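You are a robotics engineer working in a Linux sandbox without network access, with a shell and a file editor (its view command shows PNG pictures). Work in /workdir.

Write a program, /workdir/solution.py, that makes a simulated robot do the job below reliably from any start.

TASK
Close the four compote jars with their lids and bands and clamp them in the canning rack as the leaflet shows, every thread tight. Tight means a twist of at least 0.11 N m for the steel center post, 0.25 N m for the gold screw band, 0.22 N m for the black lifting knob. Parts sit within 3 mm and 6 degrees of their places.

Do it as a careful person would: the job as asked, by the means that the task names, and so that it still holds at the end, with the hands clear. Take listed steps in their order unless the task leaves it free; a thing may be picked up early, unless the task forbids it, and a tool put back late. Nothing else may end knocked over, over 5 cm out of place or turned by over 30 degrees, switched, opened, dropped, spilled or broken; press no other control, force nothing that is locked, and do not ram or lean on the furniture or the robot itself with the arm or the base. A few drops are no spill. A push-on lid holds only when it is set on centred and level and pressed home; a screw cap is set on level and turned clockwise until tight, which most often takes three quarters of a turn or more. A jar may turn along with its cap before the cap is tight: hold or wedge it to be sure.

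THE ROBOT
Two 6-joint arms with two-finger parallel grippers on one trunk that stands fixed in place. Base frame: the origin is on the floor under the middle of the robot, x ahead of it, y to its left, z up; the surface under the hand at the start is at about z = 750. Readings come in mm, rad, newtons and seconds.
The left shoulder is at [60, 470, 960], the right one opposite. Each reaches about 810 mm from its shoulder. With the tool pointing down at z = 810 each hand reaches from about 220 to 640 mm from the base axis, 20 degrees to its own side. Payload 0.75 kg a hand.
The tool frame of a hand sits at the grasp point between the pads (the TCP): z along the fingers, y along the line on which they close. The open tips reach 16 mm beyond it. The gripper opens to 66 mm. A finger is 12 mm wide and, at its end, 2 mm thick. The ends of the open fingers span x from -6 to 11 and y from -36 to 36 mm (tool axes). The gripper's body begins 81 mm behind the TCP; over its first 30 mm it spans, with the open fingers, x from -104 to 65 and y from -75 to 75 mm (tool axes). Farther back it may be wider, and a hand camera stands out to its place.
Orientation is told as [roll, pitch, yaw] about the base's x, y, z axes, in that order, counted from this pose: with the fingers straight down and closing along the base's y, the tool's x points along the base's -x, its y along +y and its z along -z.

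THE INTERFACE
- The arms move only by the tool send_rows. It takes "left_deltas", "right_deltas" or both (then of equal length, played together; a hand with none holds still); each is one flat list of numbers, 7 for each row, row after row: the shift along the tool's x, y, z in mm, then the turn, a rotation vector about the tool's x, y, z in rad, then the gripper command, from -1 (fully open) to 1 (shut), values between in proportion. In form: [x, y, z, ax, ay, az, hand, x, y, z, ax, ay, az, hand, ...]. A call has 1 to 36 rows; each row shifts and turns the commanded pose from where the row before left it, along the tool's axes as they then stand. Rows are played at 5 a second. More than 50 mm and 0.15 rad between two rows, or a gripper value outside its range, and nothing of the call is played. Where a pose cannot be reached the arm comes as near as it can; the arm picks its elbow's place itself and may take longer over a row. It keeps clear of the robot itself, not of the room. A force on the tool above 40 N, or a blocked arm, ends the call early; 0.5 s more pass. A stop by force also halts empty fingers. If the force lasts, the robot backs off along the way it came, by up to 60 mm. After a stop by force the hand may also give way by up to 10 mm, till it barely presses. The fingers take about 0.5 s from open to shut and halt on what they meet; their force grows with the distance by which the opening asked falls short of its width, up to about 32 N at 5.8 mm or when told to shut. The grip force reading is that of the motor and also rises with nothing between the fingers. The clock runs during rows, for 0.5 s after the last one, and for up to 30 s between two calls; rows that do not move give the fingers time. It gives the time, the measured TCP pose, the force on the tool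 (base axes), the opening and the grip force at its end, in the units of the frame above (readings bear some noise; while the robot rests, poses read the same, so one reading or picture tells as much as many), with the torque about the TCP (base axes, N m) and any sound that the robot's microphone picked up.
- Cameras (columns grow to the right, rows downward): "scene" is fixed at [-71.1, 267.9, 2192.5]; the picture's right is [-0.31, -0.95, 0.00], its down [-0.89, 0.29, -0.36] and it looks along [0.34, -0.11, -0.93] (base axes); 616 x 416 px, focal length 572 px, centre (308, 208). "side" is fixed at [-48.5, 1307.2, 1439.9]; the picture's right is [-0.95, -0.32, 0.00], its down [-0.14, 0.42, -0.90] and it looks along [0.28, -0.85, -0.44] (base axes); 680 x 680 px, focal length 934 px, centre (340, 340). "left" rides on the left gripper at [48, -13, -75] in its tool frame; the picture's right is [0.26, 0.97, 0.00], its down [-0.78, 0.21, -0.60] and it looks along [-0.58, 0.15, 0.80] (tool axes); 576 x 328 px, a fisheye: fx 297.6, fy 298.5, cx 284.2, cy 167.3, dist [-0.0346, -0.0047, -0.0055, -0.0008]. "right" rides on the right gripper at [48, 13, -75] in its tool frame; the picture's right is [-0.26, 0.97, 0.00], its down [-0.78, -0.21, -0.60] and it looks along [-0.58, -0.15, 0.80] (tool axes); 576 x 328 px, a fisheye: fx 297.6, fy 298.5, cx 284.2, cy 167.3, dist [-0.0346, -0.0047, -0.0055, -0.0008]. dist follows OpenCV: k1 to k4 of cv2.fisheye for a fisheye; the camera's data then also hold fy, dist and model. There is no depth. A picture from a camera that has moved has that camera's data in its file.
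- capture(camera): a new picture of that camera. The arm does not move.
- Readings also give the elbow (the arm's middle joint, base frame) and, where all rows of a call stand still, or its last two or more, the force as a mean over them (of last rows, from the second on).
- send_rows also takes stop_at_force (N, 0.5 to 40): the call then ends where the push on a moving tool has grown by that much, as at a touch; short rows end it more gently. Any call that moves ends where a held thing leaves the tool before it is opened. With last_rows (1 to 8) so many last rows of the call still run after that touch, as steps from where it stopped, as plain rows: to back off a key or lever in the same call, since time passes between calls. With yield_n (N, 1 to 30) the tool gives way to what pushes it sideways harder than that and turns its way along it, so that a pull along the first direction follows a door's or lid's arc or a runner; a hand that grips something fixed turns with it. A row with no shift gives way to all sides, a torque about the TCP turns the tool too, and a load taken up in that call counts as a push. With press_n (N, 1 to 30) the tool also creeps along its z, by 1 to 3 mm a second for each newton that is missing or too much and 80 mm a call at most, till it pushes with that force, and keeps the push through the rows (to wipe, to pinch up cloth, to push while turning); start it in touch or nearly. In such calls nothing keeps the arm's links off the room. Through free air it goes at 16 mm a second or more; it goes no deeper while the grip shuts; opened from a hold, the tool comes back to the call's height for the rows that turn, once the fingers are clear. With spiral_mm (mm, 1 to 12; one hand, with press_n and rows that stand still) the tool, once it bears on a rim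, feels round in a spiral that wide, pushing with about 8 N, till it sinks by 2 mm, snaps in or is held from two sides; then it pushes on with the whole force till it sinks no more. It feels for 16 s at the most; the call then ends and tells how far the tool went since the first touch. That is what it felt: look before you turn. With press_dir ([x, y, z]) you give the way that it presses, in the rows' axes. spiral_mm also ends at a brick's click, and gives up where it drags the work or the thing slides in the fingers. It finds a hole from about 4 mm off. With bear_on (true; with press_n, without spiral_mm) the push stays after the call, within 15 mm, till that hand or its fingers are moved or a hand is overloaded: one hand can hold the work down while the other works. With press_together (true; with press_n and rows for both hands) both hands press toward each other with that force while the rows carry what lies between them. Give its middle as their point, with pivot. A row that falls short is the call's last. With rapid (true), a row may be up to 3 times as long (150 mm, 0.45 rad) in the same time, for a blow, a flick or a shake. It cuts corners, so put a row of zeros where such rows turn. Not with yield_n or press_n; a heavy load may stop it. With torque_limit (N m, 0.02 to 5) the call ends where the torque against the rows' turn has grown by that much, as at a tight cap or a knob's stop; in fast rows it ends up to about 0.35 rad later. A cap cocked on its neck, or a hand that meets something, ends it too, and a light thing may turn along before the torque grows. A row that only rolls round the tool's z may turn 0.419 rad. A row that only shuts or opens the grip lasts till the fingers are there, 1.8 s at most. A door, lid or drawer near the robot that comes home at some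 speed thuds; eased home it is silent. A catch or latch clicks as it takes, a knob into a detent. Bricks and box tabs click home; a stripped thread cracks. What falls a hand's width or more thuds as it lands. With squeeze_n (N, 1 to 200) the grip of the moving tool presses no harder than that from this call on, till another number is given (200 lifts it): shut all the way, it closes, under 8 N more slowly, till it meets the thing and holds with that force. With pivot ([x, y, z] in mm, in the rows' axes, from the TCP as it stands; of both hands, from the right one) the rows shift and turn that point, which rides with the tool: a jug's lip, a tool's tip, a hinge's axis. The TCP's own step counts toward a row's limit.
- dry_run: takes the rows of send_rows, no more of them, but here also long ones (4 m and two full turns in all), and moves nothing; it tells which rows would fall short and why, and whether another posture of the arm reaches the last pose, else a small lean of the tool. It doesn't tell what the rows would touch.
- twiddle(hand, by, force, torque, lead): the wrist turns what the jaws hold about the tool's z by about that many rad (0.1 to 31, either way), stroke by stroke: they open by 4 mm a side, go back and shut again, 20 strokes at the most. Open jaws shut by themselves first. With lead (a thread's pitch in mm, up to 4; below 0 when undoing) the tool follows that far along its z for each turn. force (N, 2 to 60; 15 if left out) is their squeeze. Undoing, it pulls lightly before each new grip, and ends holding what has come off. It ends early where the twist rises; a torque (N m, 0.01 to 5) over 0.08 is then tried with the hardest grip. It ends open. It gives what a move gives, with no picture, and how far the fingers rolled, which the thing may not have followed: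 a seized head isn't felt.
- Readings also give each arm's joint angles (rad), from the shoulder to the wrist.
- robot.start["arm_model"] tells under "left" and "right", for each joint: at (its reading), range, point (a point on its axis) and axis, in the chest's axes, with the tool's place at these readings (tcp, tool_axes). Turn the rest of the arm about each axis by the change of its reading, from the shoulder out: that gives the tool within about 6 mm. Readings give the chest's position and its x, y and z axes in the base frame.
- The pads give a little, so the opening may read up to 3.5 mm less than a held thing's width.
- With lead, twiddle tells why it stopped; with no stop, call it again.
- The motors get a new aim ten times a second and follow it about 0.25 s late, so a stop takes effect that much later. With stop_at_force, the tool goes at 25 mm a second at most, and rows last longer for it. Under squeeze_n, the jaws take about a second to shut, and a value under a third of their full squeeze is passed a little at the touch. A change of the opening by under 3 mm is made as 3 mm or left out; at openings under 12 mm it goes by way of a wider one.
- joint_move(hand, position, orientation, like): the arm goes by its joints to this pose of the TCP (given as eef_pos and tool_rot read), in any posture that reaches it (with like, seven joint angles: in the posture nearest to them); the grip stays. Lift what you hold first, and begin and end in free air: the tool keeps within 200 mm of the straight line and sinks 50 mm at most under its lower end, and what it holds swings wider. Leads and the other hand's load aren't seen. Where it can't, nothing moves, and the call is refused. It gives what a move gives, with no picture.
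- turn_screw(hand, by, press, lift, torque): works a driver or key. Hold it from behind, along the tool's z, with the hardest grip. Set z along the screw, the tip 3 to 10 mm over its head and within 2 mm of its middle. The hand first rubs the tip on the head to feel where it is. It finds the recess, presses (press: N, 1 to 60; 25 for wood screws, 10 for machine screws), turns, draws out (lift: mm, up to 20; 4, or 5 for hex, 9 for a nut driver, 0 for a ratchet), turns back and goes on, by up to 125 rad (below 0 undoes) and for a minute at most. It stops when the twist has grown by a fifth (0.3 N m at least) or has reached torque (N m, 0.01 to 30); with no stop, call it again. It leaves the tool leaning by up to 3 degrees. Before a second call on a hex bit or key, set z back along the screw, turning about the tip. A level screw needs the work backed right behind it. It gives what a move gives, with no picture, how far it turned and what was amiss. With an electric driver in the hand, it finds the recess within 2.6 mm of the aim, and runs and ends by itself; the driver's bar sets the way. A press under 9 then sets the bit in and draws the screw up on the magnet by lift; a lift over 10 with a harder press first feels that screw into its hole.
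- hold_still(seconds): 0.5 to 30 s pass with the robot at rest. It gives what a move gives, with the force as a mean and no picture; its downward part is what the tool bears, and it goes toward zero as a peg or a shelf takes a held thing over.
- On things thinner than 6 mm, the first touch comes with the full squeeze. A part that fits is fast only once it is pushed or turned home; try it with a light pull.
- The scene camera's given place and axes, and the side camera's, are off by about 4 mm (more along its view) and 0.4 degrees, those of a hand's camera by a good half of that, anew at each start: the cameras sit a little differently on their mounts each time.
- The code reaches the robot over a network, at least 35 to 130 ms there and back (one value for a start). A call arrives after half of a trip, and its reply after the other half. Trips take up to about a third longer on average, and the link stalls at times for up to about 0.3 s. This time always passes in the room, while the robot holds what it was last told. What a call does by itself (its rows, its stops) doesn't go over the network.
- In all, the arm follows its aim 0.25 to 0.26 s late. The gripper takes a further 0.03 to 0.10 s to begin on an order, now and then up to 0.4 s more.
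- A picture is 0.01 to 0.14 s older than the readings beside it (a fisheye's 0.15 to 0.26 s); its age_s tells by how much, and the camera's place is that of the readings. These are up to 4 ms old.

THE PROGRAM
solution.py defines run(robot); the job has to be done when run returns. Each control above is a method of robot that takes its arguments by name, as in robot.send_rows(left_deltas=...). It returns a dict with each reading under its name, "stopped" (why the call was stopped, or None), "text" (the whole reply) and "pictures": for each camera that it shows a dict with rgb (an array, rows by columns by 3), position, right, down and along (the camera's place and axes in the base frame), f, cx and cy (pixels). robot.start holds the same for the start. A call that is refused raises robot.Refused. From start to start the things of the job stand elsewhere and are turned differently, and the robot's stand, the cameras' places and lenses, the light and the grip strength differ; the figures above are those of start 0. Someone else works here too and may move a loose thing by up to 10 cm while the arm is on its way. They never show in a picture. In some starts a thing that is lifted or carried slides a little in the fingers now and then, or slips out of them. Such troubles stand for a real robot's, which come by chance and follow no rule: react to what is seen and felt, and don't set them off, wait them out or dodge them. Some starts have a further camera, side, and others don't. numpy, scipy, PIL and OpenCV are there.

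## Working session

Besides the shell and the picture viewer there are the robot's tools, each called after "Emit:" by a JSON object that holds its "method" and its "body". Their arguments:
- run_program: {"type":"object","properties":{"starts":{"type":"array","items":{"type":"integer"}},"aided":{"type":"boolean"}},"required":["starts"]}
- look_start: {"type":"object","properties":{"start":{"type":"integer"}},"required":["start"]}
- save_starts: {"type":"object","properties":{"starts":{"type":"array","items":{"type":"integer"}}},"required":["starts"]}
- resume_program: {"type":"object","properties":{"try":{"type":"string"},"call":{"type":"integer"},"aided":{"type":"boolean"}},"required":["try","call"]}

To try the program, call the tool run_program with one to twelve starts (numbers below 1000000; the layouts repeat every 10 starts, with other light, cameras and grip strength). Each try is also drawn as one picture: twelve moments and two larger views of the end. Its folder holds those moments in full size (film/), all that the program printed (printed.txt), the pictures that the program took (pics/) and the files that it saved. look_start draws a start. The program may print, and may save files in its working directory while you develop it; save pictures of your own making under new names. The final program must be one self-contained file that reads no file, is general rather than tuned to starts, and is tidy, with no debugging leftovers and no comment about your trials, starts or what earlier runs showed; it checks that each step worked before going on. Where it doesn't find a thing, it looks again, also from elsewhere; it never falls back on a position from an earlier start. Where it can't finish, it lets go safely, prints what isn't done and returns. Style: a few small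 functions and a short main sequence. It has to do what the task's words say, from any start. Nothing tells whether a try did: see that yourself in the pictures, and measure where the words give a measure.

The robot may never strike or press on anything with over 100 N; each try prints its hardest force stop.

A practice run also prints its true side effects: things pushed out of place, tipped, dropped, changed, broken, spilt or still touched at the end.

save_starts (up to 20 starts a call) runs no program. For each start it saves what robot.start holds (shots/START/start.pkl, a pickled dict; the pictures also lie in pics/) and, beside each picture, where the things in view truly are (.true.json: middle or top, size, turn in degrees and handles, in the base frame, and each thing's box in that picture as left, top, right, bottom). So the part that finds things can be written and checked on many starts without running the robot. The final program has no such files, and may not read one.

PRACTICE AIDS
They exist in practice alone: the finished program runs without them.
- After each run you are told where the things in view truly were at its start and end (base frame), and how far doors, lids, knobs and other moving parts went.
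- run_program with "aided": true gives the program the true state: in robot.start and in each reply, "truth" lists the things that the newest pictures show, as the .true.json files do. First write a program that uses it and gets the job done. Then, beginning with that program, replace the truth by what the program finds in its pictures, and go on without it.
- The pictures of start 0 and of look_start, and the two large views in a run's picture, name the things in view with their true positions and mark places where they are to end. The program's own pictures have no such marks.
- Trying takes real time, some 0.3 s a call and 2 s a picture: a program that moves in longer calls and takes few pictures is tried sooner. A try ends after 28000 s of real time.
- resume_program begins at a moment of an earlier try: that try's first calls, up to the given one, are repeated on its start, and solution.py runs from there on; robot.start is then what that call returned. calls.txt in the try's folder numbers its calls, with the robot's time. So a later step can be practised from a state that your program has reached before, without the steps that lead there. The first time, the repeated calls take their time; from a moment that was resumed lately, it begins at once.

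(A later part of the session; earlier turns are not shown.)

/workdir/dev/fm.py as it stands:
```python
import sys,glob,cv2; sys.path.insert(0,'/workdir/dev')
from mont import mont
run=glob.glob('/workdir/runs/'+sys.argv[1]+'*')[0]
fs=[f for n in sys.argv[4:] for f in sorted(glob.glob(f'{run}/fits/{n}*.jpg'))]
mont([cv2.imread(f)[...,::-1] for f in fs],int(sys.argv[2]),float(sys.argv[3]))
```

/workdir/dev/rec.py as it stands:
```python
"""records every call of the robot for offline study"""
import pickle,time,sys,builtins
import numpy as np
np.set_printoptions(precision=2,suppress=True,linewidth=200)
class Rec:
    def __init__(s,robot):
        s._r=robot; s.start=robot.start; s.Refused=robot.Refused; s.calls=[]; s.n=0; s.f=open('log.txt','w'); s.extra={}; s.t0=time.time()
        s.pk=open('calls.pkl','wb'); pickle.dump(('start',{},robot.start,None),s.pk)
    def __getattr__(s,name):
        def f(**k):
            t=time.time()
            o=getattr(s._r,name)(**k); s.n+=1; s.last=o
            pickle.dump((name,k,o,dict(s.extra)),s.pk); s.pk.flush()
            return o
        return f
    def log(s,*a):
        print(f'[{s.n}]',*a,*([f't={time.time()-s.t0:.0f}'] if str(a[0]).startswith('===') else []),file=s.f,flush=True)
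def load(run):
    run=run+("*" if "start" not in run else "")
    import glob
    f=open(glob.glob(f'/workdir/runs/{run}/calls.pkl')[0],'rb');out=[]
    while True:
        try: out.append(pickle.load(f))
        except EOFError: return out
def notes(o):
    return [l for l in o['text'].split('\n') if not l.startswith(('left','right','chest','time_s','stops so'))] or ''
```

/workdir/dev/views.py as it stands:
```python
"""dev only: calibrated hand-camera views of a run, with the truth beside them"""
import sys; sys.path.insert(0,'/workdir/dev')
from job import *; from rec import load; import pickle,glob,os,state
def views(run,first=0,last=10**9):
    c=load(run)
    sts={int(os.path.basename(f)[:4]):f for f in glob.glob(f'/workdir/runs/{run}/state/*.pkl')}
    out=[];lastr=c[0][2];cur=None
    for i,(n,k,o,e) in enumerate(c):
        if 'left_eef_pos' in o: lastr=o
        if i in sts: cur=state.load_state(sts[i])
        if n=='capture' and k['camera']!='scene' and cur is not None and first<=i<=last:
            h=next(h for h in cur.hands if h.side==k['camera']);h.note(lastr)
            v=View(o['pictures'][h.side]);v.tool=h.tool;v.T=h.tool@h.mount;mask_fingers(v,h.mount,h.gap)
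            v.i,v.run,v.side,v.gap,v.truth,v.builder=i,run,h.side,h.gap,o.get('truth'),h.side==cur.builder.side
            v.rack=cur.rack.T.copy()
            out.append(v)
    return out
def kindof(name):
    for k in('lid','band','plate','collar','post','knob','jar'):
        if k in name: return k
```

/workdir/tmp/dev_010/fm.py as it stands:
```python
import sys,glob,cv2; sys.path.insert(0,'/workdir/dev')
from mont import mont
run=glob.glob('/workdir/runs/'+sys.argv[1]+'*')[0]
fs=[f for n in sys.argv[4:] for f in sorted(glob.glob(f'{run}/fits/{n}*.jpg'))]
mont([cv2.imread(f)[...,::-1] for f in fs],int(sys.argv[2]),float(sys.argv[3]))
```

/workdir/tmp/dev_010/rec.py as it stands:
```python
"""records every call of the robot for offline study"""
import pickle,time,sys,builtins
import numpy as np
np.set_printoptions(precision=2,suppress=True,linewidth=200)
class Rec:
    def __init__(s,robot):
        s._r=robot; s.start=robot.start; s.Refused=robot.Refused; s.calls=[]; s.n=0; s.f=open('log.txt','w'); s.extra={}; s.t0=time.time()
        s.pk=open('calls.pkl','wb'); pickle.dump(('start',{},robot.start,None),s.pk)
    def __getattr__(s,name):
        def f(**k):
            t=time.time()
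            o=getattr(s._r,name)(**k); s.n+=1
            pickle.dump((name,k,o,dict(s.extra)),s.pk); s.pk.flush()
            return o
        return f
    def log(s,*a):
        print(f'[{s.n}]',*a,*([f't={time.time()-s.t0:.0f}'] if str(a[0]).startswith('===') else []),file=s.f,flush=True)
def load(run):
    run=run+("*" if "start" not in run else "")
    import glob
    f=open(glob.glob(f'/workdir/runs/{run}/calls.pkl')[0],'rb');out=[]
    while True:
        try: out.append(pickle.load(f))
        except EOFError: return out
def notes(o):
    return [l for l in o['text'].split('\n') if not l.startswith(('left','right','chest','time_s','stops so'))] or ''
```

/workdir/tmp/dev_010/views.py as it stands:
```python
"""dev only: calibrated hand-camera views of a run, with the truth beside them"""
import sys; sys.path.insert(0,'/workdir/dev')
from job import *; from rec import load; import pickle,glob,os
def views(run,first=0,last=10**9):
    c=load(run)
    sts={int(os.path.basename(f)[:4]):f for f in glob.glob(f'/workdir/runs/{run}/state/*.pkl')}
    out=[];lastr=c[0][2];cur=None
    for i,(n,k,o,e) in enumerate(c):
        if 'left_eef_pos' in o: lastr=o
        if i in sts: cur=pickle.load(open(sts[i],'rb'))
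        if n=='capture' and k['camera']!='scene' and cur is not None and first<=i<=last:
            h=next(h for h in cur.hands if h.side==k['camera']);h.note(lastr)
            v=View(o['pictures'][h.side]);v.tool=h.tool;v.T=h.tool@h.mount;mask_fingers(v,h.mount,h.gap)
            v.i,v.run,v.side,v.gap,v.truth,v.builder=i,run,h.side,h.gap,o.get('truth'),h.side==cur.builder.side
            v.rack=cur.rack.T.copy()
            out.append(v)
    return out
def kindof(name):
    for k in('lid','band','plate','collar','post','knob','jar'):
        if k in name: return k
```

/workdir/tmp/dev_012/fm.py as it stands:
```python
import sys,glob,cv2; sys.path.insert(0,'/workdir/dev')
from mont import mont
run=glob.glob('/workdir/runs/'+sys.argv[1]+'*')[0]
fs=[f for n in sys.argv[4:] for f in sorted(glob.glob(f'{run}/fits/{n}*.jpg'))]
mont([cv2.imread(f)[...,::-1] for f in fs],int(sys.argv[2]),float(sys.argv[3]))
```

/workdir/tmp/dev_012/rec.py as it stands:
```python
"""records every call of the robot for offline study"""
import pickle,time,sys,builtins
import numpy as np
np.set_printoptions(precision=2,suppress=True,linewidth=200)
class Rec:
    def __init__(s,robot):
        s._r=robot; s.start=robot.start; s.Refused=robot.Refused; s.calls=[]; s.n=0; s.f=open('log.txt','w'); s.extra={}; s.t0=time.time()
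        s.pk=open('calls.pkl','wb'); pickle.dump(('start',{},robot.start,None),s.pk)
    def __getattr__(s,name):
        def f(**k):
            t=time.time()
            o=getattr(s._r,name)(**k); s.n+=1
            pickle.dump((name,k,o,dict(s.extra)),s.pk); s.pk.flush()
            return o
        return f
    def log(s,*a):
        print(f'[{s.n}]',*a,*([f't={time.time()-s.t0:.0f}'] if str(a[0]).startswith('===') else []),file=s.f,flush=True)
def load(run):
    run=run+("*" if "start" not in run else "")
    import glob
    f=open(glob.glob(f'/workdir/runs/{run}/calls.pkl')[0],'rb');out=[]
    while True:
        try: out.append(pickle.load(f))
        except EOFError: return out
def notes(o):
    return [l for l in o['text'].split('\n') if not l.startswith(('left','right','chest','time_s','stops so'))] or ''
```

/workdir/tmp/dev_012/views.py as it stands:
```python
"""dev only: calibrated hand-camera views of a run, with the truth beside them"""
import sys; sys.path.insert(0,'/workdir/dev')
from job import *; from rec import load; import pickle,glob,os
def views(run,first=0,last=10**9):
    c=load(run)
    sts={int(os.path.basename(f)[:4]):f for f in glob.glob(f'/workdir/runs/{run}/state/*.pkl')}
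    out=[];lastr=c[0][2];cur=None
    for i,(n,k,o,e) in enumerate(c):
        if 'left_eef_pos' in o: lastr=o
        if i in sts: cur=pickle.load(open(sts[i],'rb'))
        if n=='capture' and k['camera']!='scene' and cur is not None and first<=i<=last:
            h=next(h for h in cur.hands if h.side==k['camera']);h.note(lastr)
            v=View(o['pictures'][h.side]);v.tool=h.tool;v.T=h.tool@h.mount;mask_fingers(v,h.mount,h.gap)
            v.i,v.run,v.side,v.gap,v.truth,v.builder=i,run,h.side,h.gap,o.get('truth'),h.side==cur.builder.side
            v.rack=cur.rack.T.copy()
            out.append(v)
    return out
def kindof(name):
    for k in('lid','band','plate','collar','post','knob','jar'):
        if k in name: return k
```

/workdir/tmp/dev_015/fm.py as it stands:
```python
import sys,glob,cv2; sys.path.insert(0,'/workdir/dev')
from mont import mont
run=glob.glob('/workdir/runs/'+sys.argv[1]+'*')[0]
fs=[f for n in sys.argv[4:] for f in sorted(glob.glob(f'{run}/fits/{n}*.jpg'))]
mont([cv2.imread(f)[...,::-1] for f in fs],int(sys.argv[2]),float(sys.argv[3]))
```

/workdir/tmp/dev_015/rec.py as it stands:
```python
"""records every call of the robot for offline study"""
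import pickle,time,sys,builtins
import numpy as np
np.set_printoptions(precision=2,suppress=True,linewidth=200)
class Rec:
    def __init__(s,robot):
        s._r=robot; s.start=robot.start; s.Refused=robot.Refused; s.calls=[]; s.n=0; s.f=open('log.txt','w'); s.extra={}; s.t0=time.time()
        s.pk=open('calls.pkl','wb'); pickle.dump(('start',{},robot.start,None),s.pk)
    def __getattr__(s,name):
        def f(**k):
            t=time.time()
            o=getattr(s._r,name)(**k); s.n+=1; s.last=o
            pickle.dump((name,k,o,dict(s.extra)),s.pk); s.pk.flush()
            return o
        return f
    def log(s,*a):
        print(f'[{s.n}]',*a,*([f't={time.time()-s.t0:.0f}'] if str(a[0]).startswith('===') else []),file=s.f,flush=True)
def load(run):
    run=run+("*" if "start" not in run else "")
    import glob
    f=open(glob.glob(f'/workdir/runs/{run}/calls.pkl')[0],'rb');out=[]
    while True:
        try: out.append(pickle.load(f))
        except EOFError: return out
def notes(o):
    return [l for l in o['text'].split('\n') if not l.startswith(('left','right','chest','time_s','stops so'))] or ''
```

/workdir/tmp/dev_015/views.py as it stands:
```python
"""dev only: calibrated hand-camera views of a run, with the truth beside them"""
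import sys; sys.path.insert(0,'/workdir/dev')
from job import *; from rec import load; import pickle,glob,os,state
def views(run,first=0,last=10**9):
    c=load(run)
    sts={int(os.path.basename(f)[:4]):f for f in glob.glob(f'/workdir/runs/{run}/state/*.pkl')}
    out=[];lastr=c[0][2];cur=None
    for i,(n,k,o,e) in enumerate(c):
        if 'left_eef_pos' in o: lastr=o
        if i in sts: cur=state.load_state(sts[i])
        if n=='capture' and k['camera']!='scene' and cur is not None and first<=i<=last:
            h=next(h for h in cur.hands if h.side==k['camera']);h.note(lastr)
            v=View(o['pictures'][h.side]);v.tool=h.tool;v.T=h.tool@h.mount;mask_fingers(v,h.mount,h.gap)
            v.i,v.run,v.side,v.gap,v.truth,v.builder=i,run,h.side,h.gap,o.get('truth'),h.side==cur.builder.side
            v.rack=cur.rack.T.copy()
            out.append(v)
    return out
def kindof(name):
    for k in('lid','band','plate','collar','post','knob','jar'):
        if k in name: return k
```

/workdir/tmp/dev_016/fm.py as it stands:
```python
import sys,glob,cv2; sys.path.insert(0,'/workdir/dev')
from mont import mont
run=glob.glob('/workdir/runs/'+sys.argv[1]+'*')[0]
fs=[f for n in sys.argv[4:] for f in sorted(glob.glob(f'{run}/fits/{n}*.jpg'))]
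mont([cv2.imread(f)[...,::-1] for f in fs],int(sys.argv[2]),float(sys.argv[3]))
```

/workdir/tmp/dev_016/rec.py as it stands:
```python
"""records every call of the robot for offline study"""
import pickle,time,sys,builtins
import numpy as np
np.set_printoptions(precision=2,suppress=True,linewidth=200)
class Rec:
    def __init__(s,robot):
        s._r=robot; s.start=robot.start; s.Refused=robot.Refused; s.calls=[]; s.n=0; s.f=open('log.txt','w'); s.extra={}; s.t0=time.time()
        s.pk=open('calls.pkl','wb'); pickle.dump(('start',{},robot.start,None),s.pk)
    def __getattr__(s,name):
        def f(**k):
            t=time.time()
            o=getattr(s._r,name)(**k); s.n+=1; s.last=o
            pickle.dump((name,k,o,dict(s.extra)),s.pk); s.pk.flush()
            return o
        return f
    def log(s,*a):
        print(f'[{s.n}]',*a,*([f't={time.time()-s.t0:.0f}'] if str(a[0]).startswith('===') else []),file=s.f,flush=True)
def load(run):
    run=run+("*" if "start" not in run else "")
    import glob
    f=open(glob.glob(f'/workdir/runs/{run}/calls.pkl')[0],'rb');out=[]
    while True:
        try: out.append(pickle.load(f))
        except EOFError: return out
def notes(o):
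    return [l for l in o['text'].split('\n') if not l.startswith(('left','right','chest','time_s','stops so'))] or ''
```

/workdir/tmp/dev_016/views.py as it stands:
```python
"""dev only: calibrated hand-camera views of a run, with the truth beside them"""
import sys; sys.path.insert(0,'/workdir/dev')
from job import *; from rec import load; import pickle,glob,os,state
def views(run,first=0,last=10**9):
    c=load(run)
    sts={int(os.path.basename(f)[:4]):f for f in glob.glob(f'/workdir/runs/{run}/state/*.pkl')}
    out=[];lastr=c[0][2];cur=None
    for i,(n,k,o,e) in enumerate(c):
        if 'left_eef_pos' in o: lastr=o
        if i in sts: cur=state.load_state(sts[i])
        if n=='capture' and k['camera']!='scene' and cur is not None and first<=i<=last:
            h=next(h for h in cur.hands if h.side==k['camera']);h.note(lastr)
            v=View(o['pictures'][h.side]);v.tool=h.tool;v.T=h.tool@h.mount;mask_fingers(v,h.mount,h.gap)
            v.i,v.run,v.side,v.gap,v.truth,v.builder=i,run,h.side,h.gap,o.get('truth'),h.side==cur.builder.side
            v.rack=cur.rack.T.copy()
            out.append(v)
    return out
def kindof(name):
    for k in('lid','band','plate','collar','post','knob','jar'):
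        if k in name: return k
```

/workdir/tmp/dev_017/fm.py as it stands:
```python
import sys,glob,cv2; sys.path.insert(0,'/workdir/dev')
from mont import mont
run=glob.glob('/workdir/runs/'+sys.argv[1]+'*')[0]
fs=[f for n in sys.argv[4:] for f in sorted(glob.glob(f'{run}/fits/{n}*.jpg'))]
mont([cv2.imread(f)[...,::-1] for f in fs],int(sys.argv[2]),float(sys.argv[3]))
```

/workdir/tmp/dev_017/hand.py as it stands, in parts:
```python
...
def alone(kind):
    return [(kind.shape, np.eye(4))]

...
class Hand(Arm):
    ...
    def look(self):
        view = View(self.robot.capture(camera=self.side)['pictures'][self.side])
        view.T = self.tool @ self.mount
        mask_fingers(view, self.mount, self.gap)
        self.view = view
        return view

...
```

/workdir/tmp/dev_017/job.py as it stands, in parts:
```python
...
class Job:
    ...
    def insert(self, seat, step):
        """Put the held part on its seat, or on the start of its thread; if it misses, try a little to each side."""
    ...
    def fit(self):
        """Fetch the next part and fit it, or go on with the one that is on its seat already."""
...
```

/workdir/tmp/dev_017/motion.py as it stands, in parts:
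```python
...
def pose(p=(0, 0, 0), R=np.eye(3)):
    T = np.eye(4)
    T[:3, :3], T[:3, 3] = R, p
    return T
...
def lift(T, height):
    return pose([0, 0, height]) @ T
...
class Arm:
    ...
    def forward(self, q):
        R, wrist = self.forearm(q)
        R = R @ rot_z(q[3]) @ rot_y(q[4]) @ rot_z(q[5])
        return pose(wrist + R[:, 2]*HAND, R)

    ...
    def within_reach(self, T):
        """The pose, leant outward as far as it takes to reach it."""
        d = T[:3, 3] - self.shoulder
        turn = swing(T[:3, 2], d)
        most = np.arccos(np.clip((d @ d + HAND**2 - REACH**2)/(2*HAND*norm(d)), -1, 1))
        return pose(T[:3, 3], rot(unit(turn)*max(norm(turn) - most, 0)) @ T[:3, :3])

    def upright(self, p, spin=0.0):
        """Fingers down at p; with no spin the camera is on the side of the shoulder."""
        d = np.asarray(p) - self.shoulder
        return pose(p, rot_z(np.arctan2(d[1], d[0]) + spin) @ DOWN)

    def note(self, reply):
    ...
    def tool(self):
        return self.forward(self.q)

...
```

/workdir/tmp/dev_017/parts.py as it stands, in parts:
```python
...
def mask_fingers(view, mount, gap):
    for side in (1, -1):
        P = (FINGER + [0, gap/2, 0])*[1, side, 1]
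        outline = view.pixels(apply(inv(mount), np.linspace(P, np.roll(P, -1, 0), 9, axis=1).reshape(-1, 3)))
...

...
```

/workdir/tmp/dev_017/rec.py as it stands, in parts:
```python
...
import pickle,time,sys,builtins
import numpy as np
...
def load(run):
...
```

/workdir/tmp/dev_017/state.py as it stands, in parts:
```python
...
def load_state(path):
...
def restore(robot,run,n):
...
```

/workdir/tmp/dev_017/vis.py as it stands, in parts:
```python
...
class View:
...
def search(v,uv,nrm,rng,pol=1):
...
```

```bash
cd /workdir; awk '{n=substr($1,2)+0} n>=50&&n<=150' runs/017_start48/log.txt | grep -v 'settled\|FIND\|survey\|roll\|travel' | sed 's/  */ /g' | cut -c1-120 | head -36; grep -h ' pull' runs/01[37]*/log.txt | awk '{print $3}' | sort -n | tr '\n' ' '
```

```text
[52] calibrated [1.16 0.28 -0.67 -2.14 1.58 -1.00 -0.41 -0.10 1.25 -0.16 1.62 -2.94] [517.6 182.2 -0.01 499.2 191.1 0.00
[52] === fit post t=154
[55] find post 1 [378. 122. 765.] t0 0.57 21;
[57] again [-0.02 -0.05 -0.20] 0.44 63
[69] gripped True 17.50 [-0.42 -0.15 51.0] [1.30 -1.10 -1.20]
[71] held [-1.47 0.32 -1.26 0.51 2.74 -0.36] 0.47 48 at [1.01 -0.41 52.3] gap 17.40
[71] rack [-0.71 0.18 -0.73 0.02 0.15 -0.18] 0.99 166 at [498.5 191.3 761.3] [0.02 0.15 0.05]
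[72] lined up 0 True [-0.72 -0.16 13.1 -0.10 0.65 0.10]
[73] held [0.09 0.09 -0.27 0.20 0.45 -0.30] 0.54 57 at [0.99 -0.29 52.6] gap 17.40
[73] rack [0.41 0.31 1.08 -0.02 0.03 0.10] 0.99 176 at [498.9 191.6 762.4] [-0.01 0.18 0.15]
[85] lined up 0 False [-2.16 -1.17 12.2 -0.36 0.70 -0.31]
[86] enter [0.25 -0.98 6.22 -0.05 0.04 -0.20] [-4.00 3.80 3.30]
[87] press [0.28 -1.10 6.00 -0.12 -0.02 -0.26] [-1.10 1.10 7.70]
[89] held [-1.35 0.51 -2.06 0.85 2.57 0.33] 0.51 55 at [2.52 -0.56 54.5] gap 17.50
[89] rack [-2.77 2.28 -0.00 -0.02 0.03 -0.65] 0.96 165 at [496.1 193.9 762.4] [-0.03 0.21 -0.51]
[101] lined up 1 False [-1.90 -1.61 11.8 -0.17 0.46 0.21]
[102] enter [0.33 0.44 4.50 0.25 -0.37 0.29] [-3.60 2.20 1.40]
[103] press [0.67 0.75 3.82 0.30 -0.50 0.28] [-1.70 1.10 7.50]
[106] pull 3.94 [3.44 1.82 4.76 -8.39 1.05 84.9] [6.00 -5.40 -5.50]
[109] held [1.16 0.48 1.18 0.61 -1.32 -0.27] 0.59 62 at [1.65 0.47 53.5] gap 17.40
[109] rack [-8.93 8.64 -0.15 0.00 -0.25 7.99] 0.31 57 at [487.3 202.6 762.2] [-0.01 -0.04 7.52]
[121] lined up 2 False [-3.78 -1.11 11.0 -0.28 1.00 -0.71]
[122] enter [2.00 -1.55 2.94 0.38 -0.35 -0.35] [-4.80 4.00 0.90]
[123] press [2.04 -1.67 2.93 0.29 -0.53 -0.35] [-5.10 3.30 8.70]
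[126] pull 3.80 [1.91 0.40 3.59 -6.44 2.11 84.5] [4.70 -4.70 -6.30]
[129] held [-0.56 0.51 -1.00 0.39 0.10 -0.61] 0.58 62 at [2.47 0.62 54.4] gap 17.40
[129] rack [-5.79 5.61 0.68 0.00 -0.21 14.8] 0.31 55 at [490.4 199.5 763.1] [0.00 0.00 14.4]
[141] lined up 3 False [0.07 0.77 9.94 0.43 -0.16 0.01]
[142] enter [-1.05 0.24 4.02 0.41 -0.05 -0.01] [-0.80 1.00 -3.90]
[143] press [1.22 -1.68 1.24 0.39 -0.44 0.13] [-3.10 2.20 -2.60]
[144] press [2.36 -1.00 -0.16 0.50 -0.70 0.20] [-2.50 2.60 1.10]
[145] press [2.36 -1.00 -0.16 0.50 -0.70 0.20] [-0.90 1.80 3.20]
[148] pull 3.96 [-0.74 -3.51 2.23 -6.31 3.11 84.7] [5.40 -3.70 -6.60]
-0.37 -0.22 -0.03 -0.02 -0.00 0.05 0.05 0.06 0.12 0.13 0.21 0.22 0.23 0.23 0.23 0.25 0.27 0.29 0.30 0.30 0.31 0.33 0.33 0.36 0.39 0.43 0.46 0.46 0.56 0.56 1.64 2.11 3.47 3.74 3.80 3.90 3.90 3.94 3.96 3.98 4.68 5.21 5.34 
```

```bash
cd /workdir; grep ' pull' runs/01[367]*/log.txt | sed 's/runs.//;s/.log.txt//;s/  */ /g;s/_start/_/' | awk '$3>0.5' | cut -c1-100; grep ' pull' runs/017_start7[67]/log.txt | cut -d: -f2 | cut -c1-100; awk '{n=substr($1,2)+0} n>=70&&n<=103' runs/017_start48/log.txt | grep 'settled\|held back'; python3 - <<'E'
import sys; sys.path.insert(0,'/workdir/dev')
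from rec import *
c=load('017_start48')
for i in (55,71,73,89,109,129): print(i,[(t['centre'],t['tilt'],t['yaw']) for t in c[i][2].get('truth') or [] if 'post' in t['name']],c[i-1][2]['left_eef_pos'])
for i in list(range(73,86))+[104,105,106,107,108]: o=c[i][2];print(i,o.get('left_eef_pos'),o.get('left_force'),o.get('left_joint angles'))
E
```

```text
013_42:[126] pull 0.56 [-1.78 5.27 2.65 0.44 -0.82 102.4] [6.00 4.60 -6.50]
016_72:[184] pull 0.82 [-1.34 2.78 1.52 -3.39 -0.61 102.1] [5.60 4.90 -4.90]
016_74:[150] pull 0.67 [-1.07 7.54 2.08 -0.48 -1.63 96.7] [4.10 3.90 -7.60]
017_48:[106] pull 3.94 [3.44 1.82 4.76 -8.39 1.05 84.9] [6.00 -5.40 -5.50]
017_48:[126] pull 3.80 [1.91 0.40 3.59 -6.44 2.11 84.5] [4.70 -4.70 -6.30]
017_48:[148] pull 3.96 [-0.74 -3.51 2.23 -6.31 3.11 84.7] [5.40 -3.70 -6.60]
017_48:[170] pull 4.68 [5.60 2.02 1.35 -6.97 2.02 85.0] [5.50 -4.30 -6.50]
017_48:[196] pull 5.21 [8.45 3.49 2.09 5.57 -3.33 -67.2] [4.50 -3.60 -6.50]
017_48:[215] pull 3.47 [6.19 0.33 4.36 0.33 -0.80 -3.03] [6.20 -4.30 -7.80]
017_48:[237] pull 3.90 [2.97 -2.41 5.76 0.59 -0.21 -3.61] [4.60 -4.20 -7.90]
017_48:[254] pull 3.98 [7.00 1.45 6.32 0.54 -0.59 -2.65] [5.00 -2.70 -8.00]
017_48:[275] pull 3.74 [5.92 4.40 5.75 0.42 -1.14 -0.58] [4.40 -3.50 -7.60]
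017_48:[296] pull 3.90 [7.27 3.39 5.40 0.85 -2.03 -1.05] [1.50 -0.80 -7.90]
017_49:[123] pull 0.56 [3.81 0.24 3.42 -2.64 2.60 96.7] [6.80 4.30 -6.40]
017_79:[130] pull 5.34 [4.96 1.59 2.99 0.28 -2.00 96.6] [3.50 3.20 -1.90]
017_79:[151] pull 1.64 [4.79 9.26 1.55 4.94 -3.15 96.5] [5.30 4.70 -7.40]
017_83:[58] pull 2.11 [3.70 -5.11 -3.60 -2.26 4.22 79.0] [6.30 -5.70 -6.20]
[115]   pull 0.43 [3.72 0.73 -2.46 -1.77 -1.21 78.9] [6.30 -6.00 -4.90]
[1154]   pull 0.27 [0.12 1.03 6.88 1.16 -0.75 78.8] [9.40 -8.70 -7.20]
[115]   pull 0.33 [-0.23 2.52 2.25 -0.67 -1.40 97.0] [6.10 5.10 -6.90]
[1052]   pull 0.06 [0.31 0.06 6.73 -1.66 0.02 67.8] [9.70 4.70 -9.30]
[72]     settled 1
[85]     settled not
[101]     settled not
55 [([378.0, 120.0, 810.0], 0, -90.0)] [377.9, 122.1, 917.7]
71 [([498.0, 191.0, 849.0], 0, 31.0)] [497.9, 188.3, 856.5]
73 [([499.0, 188.0, 839.0], 2, 31.0)] [499.6, 185.3, 846.3]
89 [([498.0, 191.0, 841.0], 0, 31.0)] [498.8, 186.9, 847.9]
109 [([496.0, 192.0, 844.0], 5, 30.0)] [496.6, 188.6, 849.1]
129 [([496.0, 190.0, 844.0], 4, 30.0)] [496.5, 187.1, 848.7]
73 None None None
74 [500.7, 183.8, 844.8] [-5.0, 2.7, -0.1] [0.6, 0.74, 0.0, 1.161, -0.068, 1.265, 2.147]
75 [501.2, 183.6, 844.6] [0.9, -0.6, -1.1] [0.602, 0.74, 0.0, 1.161, -0.073, 1.264, 2.152]
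76 [500.8, 183.6, 844.6] [-0.6, 0.4, -1.3] [0.606, 0.742, 0.0, 1.161, -0.08, 1.264, 2.149]
77 [500.3, 183.8, 845.6] [-2.4, 1.5, -2.3] [0.602, 0.742, 0.0, 1.155, -0.072, 1.272, 2.149]
78 [500.9, 183.8, 842.6] [4.6, -3.9, -2.1] [0.602, 0.74, 0.0, 1.169, -0.075, 1.253, 2.154]
79 [500.8, 186.0, 845.6] [0.4, -1.5, -2.7] [0.599, 0.731, 0.0, 1.176, -0.073, 1.253, 2.149]
80 [500.7, 184.8, 846.6] [1.4, -1.0, -2.4] [0.602, 0.73, 0.0, 1.173, -0.075, 1.255, 2.149]
81 [501.4, 184.4, 846.6] [3.2, -2.3, -1.2] [0.6, 0.73, 0.0, 1.175, -0.073, 1.25, 2.149]
82 [501.8, 184.5, 847.0] [4.3, -2.9, -2.4] [0.6, 0.728, 0.0, 1.175, -0.075, 1.248, 2.149]
83 [501.2, 184.8, 847.9] [-0.7, 0.7, -2.9] [0.602, 0.728, 0.0, 1.175, -0.077, 1.253, 2.15]
84 [501.2, 184.5, 847.7] [-2.7, 2.7, -0.5] [0.6, 0.728, 0.0, 1.173, -0.073, 1.253, 2.147]
85 [501.6, 184.3, 847.0] [0.9, 0.1, 0.1] [0.6, 0.73, 0.0, 1.175, -0.073, 1.248, 2.147]
104 [497.7, 187.5, 837.7] [1.1, -1.2, 3.7] [0.613, 0.77, 0.0, 1.133, -0.108, 1.314, -1.433]
105 [497.8, 187.1, 837.2] [3.7, -2.3, 6.3] [0.613, 0.771, 0.0, 1.133, -0.105, 1.311, -2.641]
106 [493.7, 185.4, 841.1] [6.0, -5.4, -5.5] [0.618, 0.761, 0.0, 1.138, -0.099, 1.321, -2.641]
107 [495.6, 187.7, 850.2] [1.1, 0.6, -6.5] [0.614, 0.747, 0.0, 1.133, -0.105, 1.339, 0.953]
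108 [496.6, 188.6, 849.1] [1.7, -1.2, -7.5] [0.613, 0.745, 0.0, 1.138, -0.106, 1.326, 2.15]
```

```bash
cd /workdir; L(){ awk -v a=$2 -v b=$3 '{n=substr($1,2)+0} n>=a&&n<=b' runs/$1/log.txt | grep -v 'settled [0-9]\|FIND\|roll\|print' | sed 's/  */ /g;s/\. / /g' | cut -c1-${4:-120}; }; L 017_start83 943 951 140| tail -8; echo; L 017_start78 320 328 | grep -v travel; L 017_start78 430 452 200| grep -v travel | head -12; python3 dev/fm.py 017_start83 3 0.4 0943 0945; ls runs/017_start78/fits | awk '$0>"0320" && $0<"0330" || $0>"0430"' | tr '\n' ' '
```

```text
[943] find collar 2 [260 134 757.] t47 0.80 16;
[943] find collar 2 [250 135 766.] t130 0.88 17;
[943] move aside collar left 3 [255.0 134.4 761.6] to [411.7 266.8 769.6] tilt 129.75 new 44.48 tool [-0.46 0.40 -0.79]
[944] travel left [281.6 112.4 795.8] top 859.04 err [-3.39 0.32 0.02] None
[945] again [-0.93 0.95 -1.11] 0.69 36
[949] settled not
[951] gripped False 0.00 [12.7 -2.11 22.7] [-0.80 -0.20 2.60]
[951] !!! the fingers missed the collar

[320] rack [-0.08 -0.06 0.02 -0.14 0.35 0.13] 0.71 234 at [491.4 189.6 762.2] [-0.05 0.12 -0.81]
[320] sighted lid [0.52 -0.16 -0.02 0.02 -0.00 -0.00] 0.70 57
[320] === fit lid t=834
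[322] survey plate(376,598)0.60 band(337,53)0.72 band(517,-199)0.71 band(413,-137)0.70 band(469,11)0.70 lid(595,-83)0.65
[324] find lid 1 [ 297 -202 754.] t0 0.51 -4;
[326] find lid 2 [ 293 -203 762.] t0 0.33 -18;
[326] find lid 2 [ 302 -202 754.] t32 0.51 -4;
[326] find lid 2 [ 302 -201 756.] t34 0.43 -11;
[326] find lid 2 [ 292 -203 772.] t152 0.40 -25;
[326] find lid 2 [ 299 -202 763.] t180 0.27 -46;
[328] find lid 3 [ 293 -202 762.] t0 0.31 -20;
[328] find lid 3 [ 301 -201 754.] t27 0.44 -10;
[328] find lid 3 [ 302 -202 756.] t31 0.43 -11;
[328] find lid 3 [ 289 -202 771.] t135 0.39 -28;
[328] find lid 3 [ 299 -202 764.] t180 0.27 -46;
[328] !!! the lid is not where it was seen
[431] rack [-0.12 0.09 -0.01 0.06 -0.09 0.03] 0.66 480 at [491.5 189.3 761.3] [-0.05 -0.25 -1.13]
[431] sighted lid [-0.54 0.90 0.77 -0.13 -0.13 0.00] 0.68 55
[431] === fit lid t=1227
[433] survey plate(376,598)0.60 band(337,53)0.71 band(517,-199)0.71 band(413,-137)0.70 band(469,11)0.69 lid(595,-83)0.65 collar(463,334)0.60 knob(588,-176)0.40
[435] find lid 1 [589 -87 761.] t0 0.83 23;
[435] move aside lid right 0 [589.2 -86.9 767.6] to [399.7 16.2 762.0] tilt 0.41 new 0.00 tool [0.33 0.19 -0.92]
[437] again [-5.86 -3.95 0.46] 0.31 26
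[437] !!! the lid has moved
[440] === fit lid t=1256
[442] survey plate(376,598)0.60 band(337,53)0.72 band(517,-199)0.71 band(413,-137)0.70 band(469,11)0.69 lid(595,-83)0.65 collar(463,334)0.60 knob(588,-176)0.40
[444] find lid 1 [590 -86 761.] t0 0.78 18;
[444] move aside lid right 0 [590.3 -86.4 767.6] to [399.7 16.2 762.0] tilt 0.41 new 0.00 tool [0.33 0.19 -0.92]
0320_rack.jpg 0320_sight.jpg 0431_rack.jpg 0431_sight.jpg 0435_lid.jpg 0437_pre.jpg 0444_lid.jpg 0446_pre.jpg 0453_lid.jpg 0455_pre.jpg 0462_lid.jpg 0464_pre.jpg 0471_lid.jpg 0473_pre.jpg 0480_lid.jpg 0482_pre.jpg 0489_lid.jpg 0491_pre.jpg 0498_lid.jpg 0500_pre.jpg 
```

View /workdir/tmp/a.png

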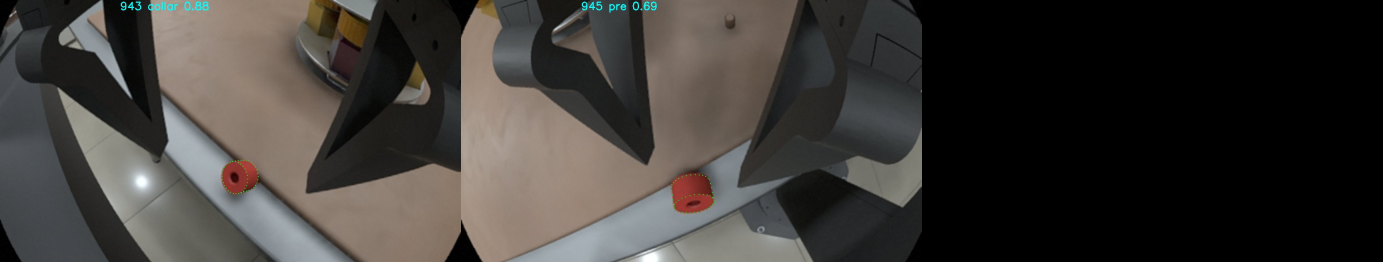

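```bash
cd /workdir; python3 dev/fm.py 017_start78 3 0.4 0435 0437 0446; cp tmp/a.png tmp/b.png; python3 - <<'E'
import sys; sys.path.insert(0,'/workdir/dev')
from rec import *; import cv2
c=load('017_start78');a=cv2.imread('/workdir/tmp/b.png')
row=np.hstack([cv2.resize(c[i][2]['pictures']['right']['rgb'][::-1,::-1,::-1],(a.shape[1]//3,a.shape[0])) for i in (324,326,328)])
cv2.imwrite('/workdir/tmp/a.png',np.vstack([a[:,:row.shape[1]],row]))
E
grep -h calibrated runs/017_start78/log.txt | tail -1 | cut -c1-100
```

```text
[53] calibrated [0.89 -0.05 0.02 -2.13 1.27 -1.74 -0.41 -0.73 2.38 0.02 1.33 -3.08] [514.8 181.1 -0.
```

View /workdir/tmp/a.png

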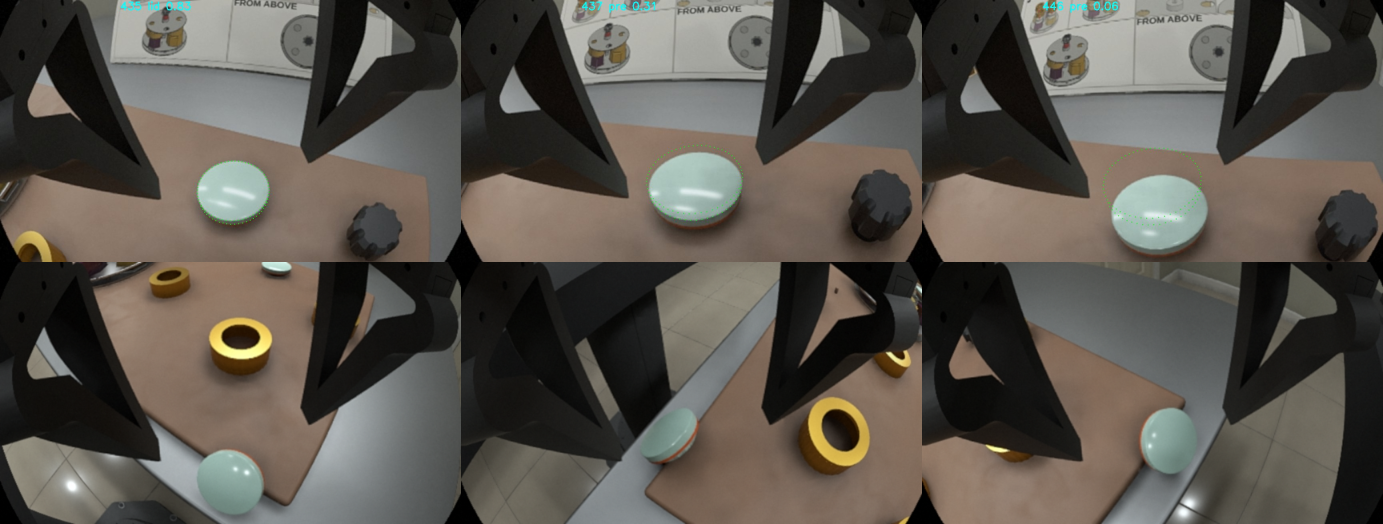

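```bash
cd /workdir; awk '{n=substr($1,2)+0} n>=434&&n<=465' runs/017_start78/log.txt | grep 'travel\|again\|held back' | grep -v 1020 | sed 's/  */ /g' | cut -c1-110 | head -8; cat > tmp/t66.py <<'E'
import sys; sys.path.insert(0,'/workdir/dev')
from views import *
c=load('017_start78');job=state.load_state(glob.glob('/workdir/runs/017_start78/state/0431*')[0]);h=job.hands[1]
for i in (435,437,444,446,455):
    o=c[i-1][2];h.note(o);p=c[i][2]['pictures']['right'];v=View(p);own=v.T.copy();v.T=h.tool@h.mount;mask_fingers(v,h.mount,h.gap)
    k=KINDS['lid'];fit=search([v],alone(k),[pose([590,-87,762])],[4,4,3,.04,.04,.1],30)
    print(i,len(c[i-1][1]['right_deltas'])//7,o['right_joint angles'],'t',o['time_s'],c[i][2].get('time_s'),p.get('age_s'),'cam',(inv(h.forward(h.read))@own)[:3,3].round(1),'fit',fit.T[:3,3].round(1),round(fit.share,2), 'moved',c[i][2].get('right_eef_pos'),o['right_eef_pos'])
E
OMP_NUM_THREADS=1 python3 tmp/t66.py
```

```text
[434] travel right [575.3 -97.5 836.0] top 1025.41 err [-3.09 0.09 -3.74] None
[436] travel right [578.3 -93.2 809.2] top 832.26 err [-2.01 -1.88 -11.9] None
[437] again [-5.86 -3.95 0.46] 0.31 26
[437] print the lid has moved: trying again
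[443] travel right [575.3 -97.5 836.0] top 1021.43 err [-0.30 5.42 4.36] None
[445] travel right [579.4 -92.7 809.2] top 840.36 err [2.71 -1.87 -13.3] None
[446] again [-4.09 -3.18 -0.22] 0.06 5
[446] print the lid has moved: trying again
435 34 [0.635, 1.091, 0.0, 0.524, 0.005, 1.265, 0.045] t 837.2 None 0.207 cam [ 47.9  12.4 -75. ] fit [589.5 -86.8 760.3] 0.83 moved None [579.1, -86.8, 839.5]
437 3 [0.648, 0.99, 0.0, 0.874, -0.052, 0.86, 0.187] t 839.0 None 0.217 cam [ 49.6  12.3 -74.1] fit [583.2 -90.9 756.6] 0.93 moved None [584.4, -83.1, 805.9]
444 35 [0.641, 1.103, 0.0, 0.476, -0.002, 1.281, 0.052] t 859.2 None 0.228 cam [ 47.9  12.4 -74.4] fit [590.6 -86.3 760.4] 0.78 moved None [581.3, -81.7, 847.8]
446 3 [0.642, 1.011, 0.0, 0.84, -0.051, 0.866, 0.192] t 860.9 None 0.222 cam [ 47.9  12.5 -75.2] fit [573.6 -95.6 759.8] 0.24 moved None [590.0, -82.6, 804.6]
455 4 [0.646, 0.995, 0.0, 0.85, -0.056, 0.866, 0.19] t 882.9 None 0.227 cam [ 49.8  12.1 -74. ] fit [583.7 -90.5 757.1] 0.92 moved None [589.3, -81.2, 811.6]
```

```bash
cd /workdir; cp solution.py tmp/sol_batch.py; cat > solution.py <<'E'
import sys; sys.path.insert(0,'/workdir/dev')
from job import *; from rec import *; import dbg, traceback, state, time
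def run(robot):
    robot=dbg.robot=Rec(robot)
    job=state.restore(robot,'017_start78',431);h=job.hands[1];k=KINDS['lid']
    h.note(robot.hold_still(seconds=1));h.aim=None;B=h.tool;A=h.within_reach(h.upright([575.3,-97.5,836]))
    def see(tag):
        v=h.look();fit=search([v],alone(k),[pose([585,-89,760])],[4,4,3,.04,.04,.1],30)
        print(tag,h.read.round(3),fit.T[:3,3].round(1),round(fit.share,2))
    see('B still')
    for n in range(3):
        for name,T in (('A',A),('B',lift(B,10))):
            h.go(T);see(name+' now');h.note(robot.hold_still(seconds=1));see(name+' later')
E
```

```text
(no output)
```

Emit:
{"method": "resume_program", "body": {"try": "017_start78", "call": 445}}

```text
start 78: the program ran to its end; ended at 884 s after 27 calls; force stops 0; side effects: none; picture: runs/018_start78/film.png
truly, at the start (base frame, mm): apple compote jar middle [653.0, 405.0, 793.0], turned -156.0 degrees; glass jar lid middle [312.0, -198.0, 766.0], turned -98.0 degrees; blueberry compote jar middle [526.0, 528.0, 793.0], turned -6.0 degrees; glass jar lid middle [595.0, -86.0, 769.0], turned -179.0 degrees; apple compote jar middle [347.0, 202.0, 793.0], turned 36.0 degrees; glass jar lid middle [626.0, 35.0, 769.0], turned -156.0 degrees; blueberry compote jar middle [367.0, 391.0, 793.0], turned -142.0 degrees; glass jar lid middle [325.0, -107.0, 769.0], turned -164.0 degrees; hold-down plate middle [381.0, 598.0, 769.0], turned 87.0 degrees; red collar middle [466.0, 332.0, 768.0], turned -144.0 degrees; steel center post middle [378.0, 120.0, 810.0], turned -90.0 degrees; gold screw band middle [470.0, 10.0, 772.0], turned 9.0 degrees; gold screw band middle [338.0, 50.0, 772.0], turned 96.0 degrees; gold screw band middle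 [414.0, -138.0, 772.0], turned 82.0 degrees; gold screw band middle [516.0, -200.0, 772.0], turned 104.0 degrees; black lifting knob middle [588.0, -178.0, 774.0], turned -61.0 degrees
truly, at the end (base frame, mm): apple compote jar middle [494.0, 136.0, 798.0], turned -151.0 degrees; glass jar lid middle [440.0, 190.0, 830.0], turned -86.0 degrees; blueberry compote jar middle [441.0, 190.0, 798.0], turned 0.0 degrees; glass jar lid middle [595.0, -86.0, 769.0], turned -179.0 degrees; apple compote jar middle [494.0, 241.0, 798.0], turned 29.0 degrees; glass jar lid middle [494.0, 242.0, 830.0], turned -75.0 degrees; blueberry compote jar middle [547.0, 188.0, 798.0], turned 59.0 degrees; glass jar lid middle [548.0, 189.0, 830.0], turned -105.0 degrees; hold-down plate middle [381.0, 598.0, 769.0], turned 87.0 degrees; red collar middle [466.0, 332.0, 768.0], turned -144.0 degrees; steel center post middle [494.0, 189.0, 830.0], turned 30.0 degrees; gold screw band middle [470.0, 10.0, 772.0], turned 9.0 degrees; gold screw band middle [338.0, 50.0, 772.0], turned 96.0 degrees; gold screw band middle [414.0, -138.0, 772.0], turned 82.0 degrees; gold screw band middle [516.0, -200.0, 772.0], turned 104.0 degrees; black lifting knob middle [588.0, -178.0, 774.0], turned -61.0 degrees
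B still [ 0.64  1.01  0.85 -0.05  0.87  0.19] [585.8 -89.1 760.4] 0.91
A now [ 0.62  1.08  0.55 -0.01  1.26  0.05] [590.6 -86.2 762.7] 0.83
A later [ 0.62  1.08  0.54 -0.01  1.26  0.05] [589.4 -87.1 760.1] 0.82
B now [ 0.65  1.01  0.85 -0.05  0.89  0.19] [585.2 -89.4 759.5] 0.93
B later [ 0.65  1.01  0.85 -0.05  0.89  0.19] [585.8 -89.1 760.4] 0.92
A now [ 0.64  1.1   0.49 -0.    1.27  0.06] [597.9 -81.3 767.7] 0.56
A later [ 0.64  1.1   0.49 -0.    1.27  0.06] [590.1 -86.5 760.3] 0.81
B now [ 0.64  1.01  0.81 -0.04  0.9   0.19] [580.2 -92.9 751.6] 0.9
B later [ 0.64  1.01  0.82 -0.04  0.9   0.19] [585.8 -88.9 760.5] 0.93
A now [ 0.63  1.12  0.45 -0.01  1.29  0.05] [607.1 -73.2 765.3] 0.29
A later [ 0.63  1.13  0.44 -0.01  1.29  0.05] [591.3 -85.9 760.3] 0.8
B now [ 0.64  0.99  0.85 -0.04  0.88  0.19] [ 563.4 -101.6  759.6] 0.06
B later [ 0.64  0.99  0.86 -0.05  0.88  0.19] [585.6 -89.2 760.3] 0.92
```

```bash
cd /workdir; ls; wc -l dev/*.py; cat tmp/sol_batch.py; cat tmp/ed.py
```

```text
dev
pics
runs
shots
solution.py
start0
tmp
    17 dev/dbg.py
     8 dev/ev.py
     5 dev/fm.py
   219 dev/hand.py
    48 dev/harness.py
   532 dev/job.py
    32 dev/kin.py
    19 dev/mont.py
   263 dev/motion.py
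   132 dev/motion_old.py
    25 dev/off.py
   100 dev/parts.py
    26 dev/rec.py
    23 dev/replay.py
    24 dev/state.py
    91 dev/survey.py
    10 dev/tr.py
    20 dev/views.py
    63 dev/vis.py
   233 dev/vision.py
    90 dev/xlib.py
  1980 total
import sys; sys.path.insert(0,'/workdir/dev')
from job import *; from rec import *; import dbg, traceback, state, harness, builtins
def run(robot):
    robot=dbg.robot=Rec(robot)
    import job as J; J.print=lambda *a: log('  print',*a)
    try: main(robot)
    except Exception: log(traceback.format_exc()); print(traceback.format_exc()[-200:])
def main(robot):
    harness.watch(robot)
    job=Job(robot);job.attempt(job.prepare);state.save(job,robot,'prepared')
    job.attempt(job.bring_rack)
    while job.missing():
        state.save(job,robot,job.missing()[0]);job.attempt(job.fit)
    for h in job.hands: h.park(job.around())
    log('=== done')
def sub(path,old,new):
    s=open(path).read(); assert s.count(old)==1,(path,old,s.count(old)); open(path,'w').write(s.replace(old,new))
def between(path,a,b,new):
    s=open(path).read(); i=s.index(a); j=s.index(b,i) if b else len(s); open(path,'w').write(s[:i]+new+s[j:])
m,v,p,h,j,sv=[f'/workdir/dev/{n}.py' for n in ('motion','vision','parts','hand','job','survey')]
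```

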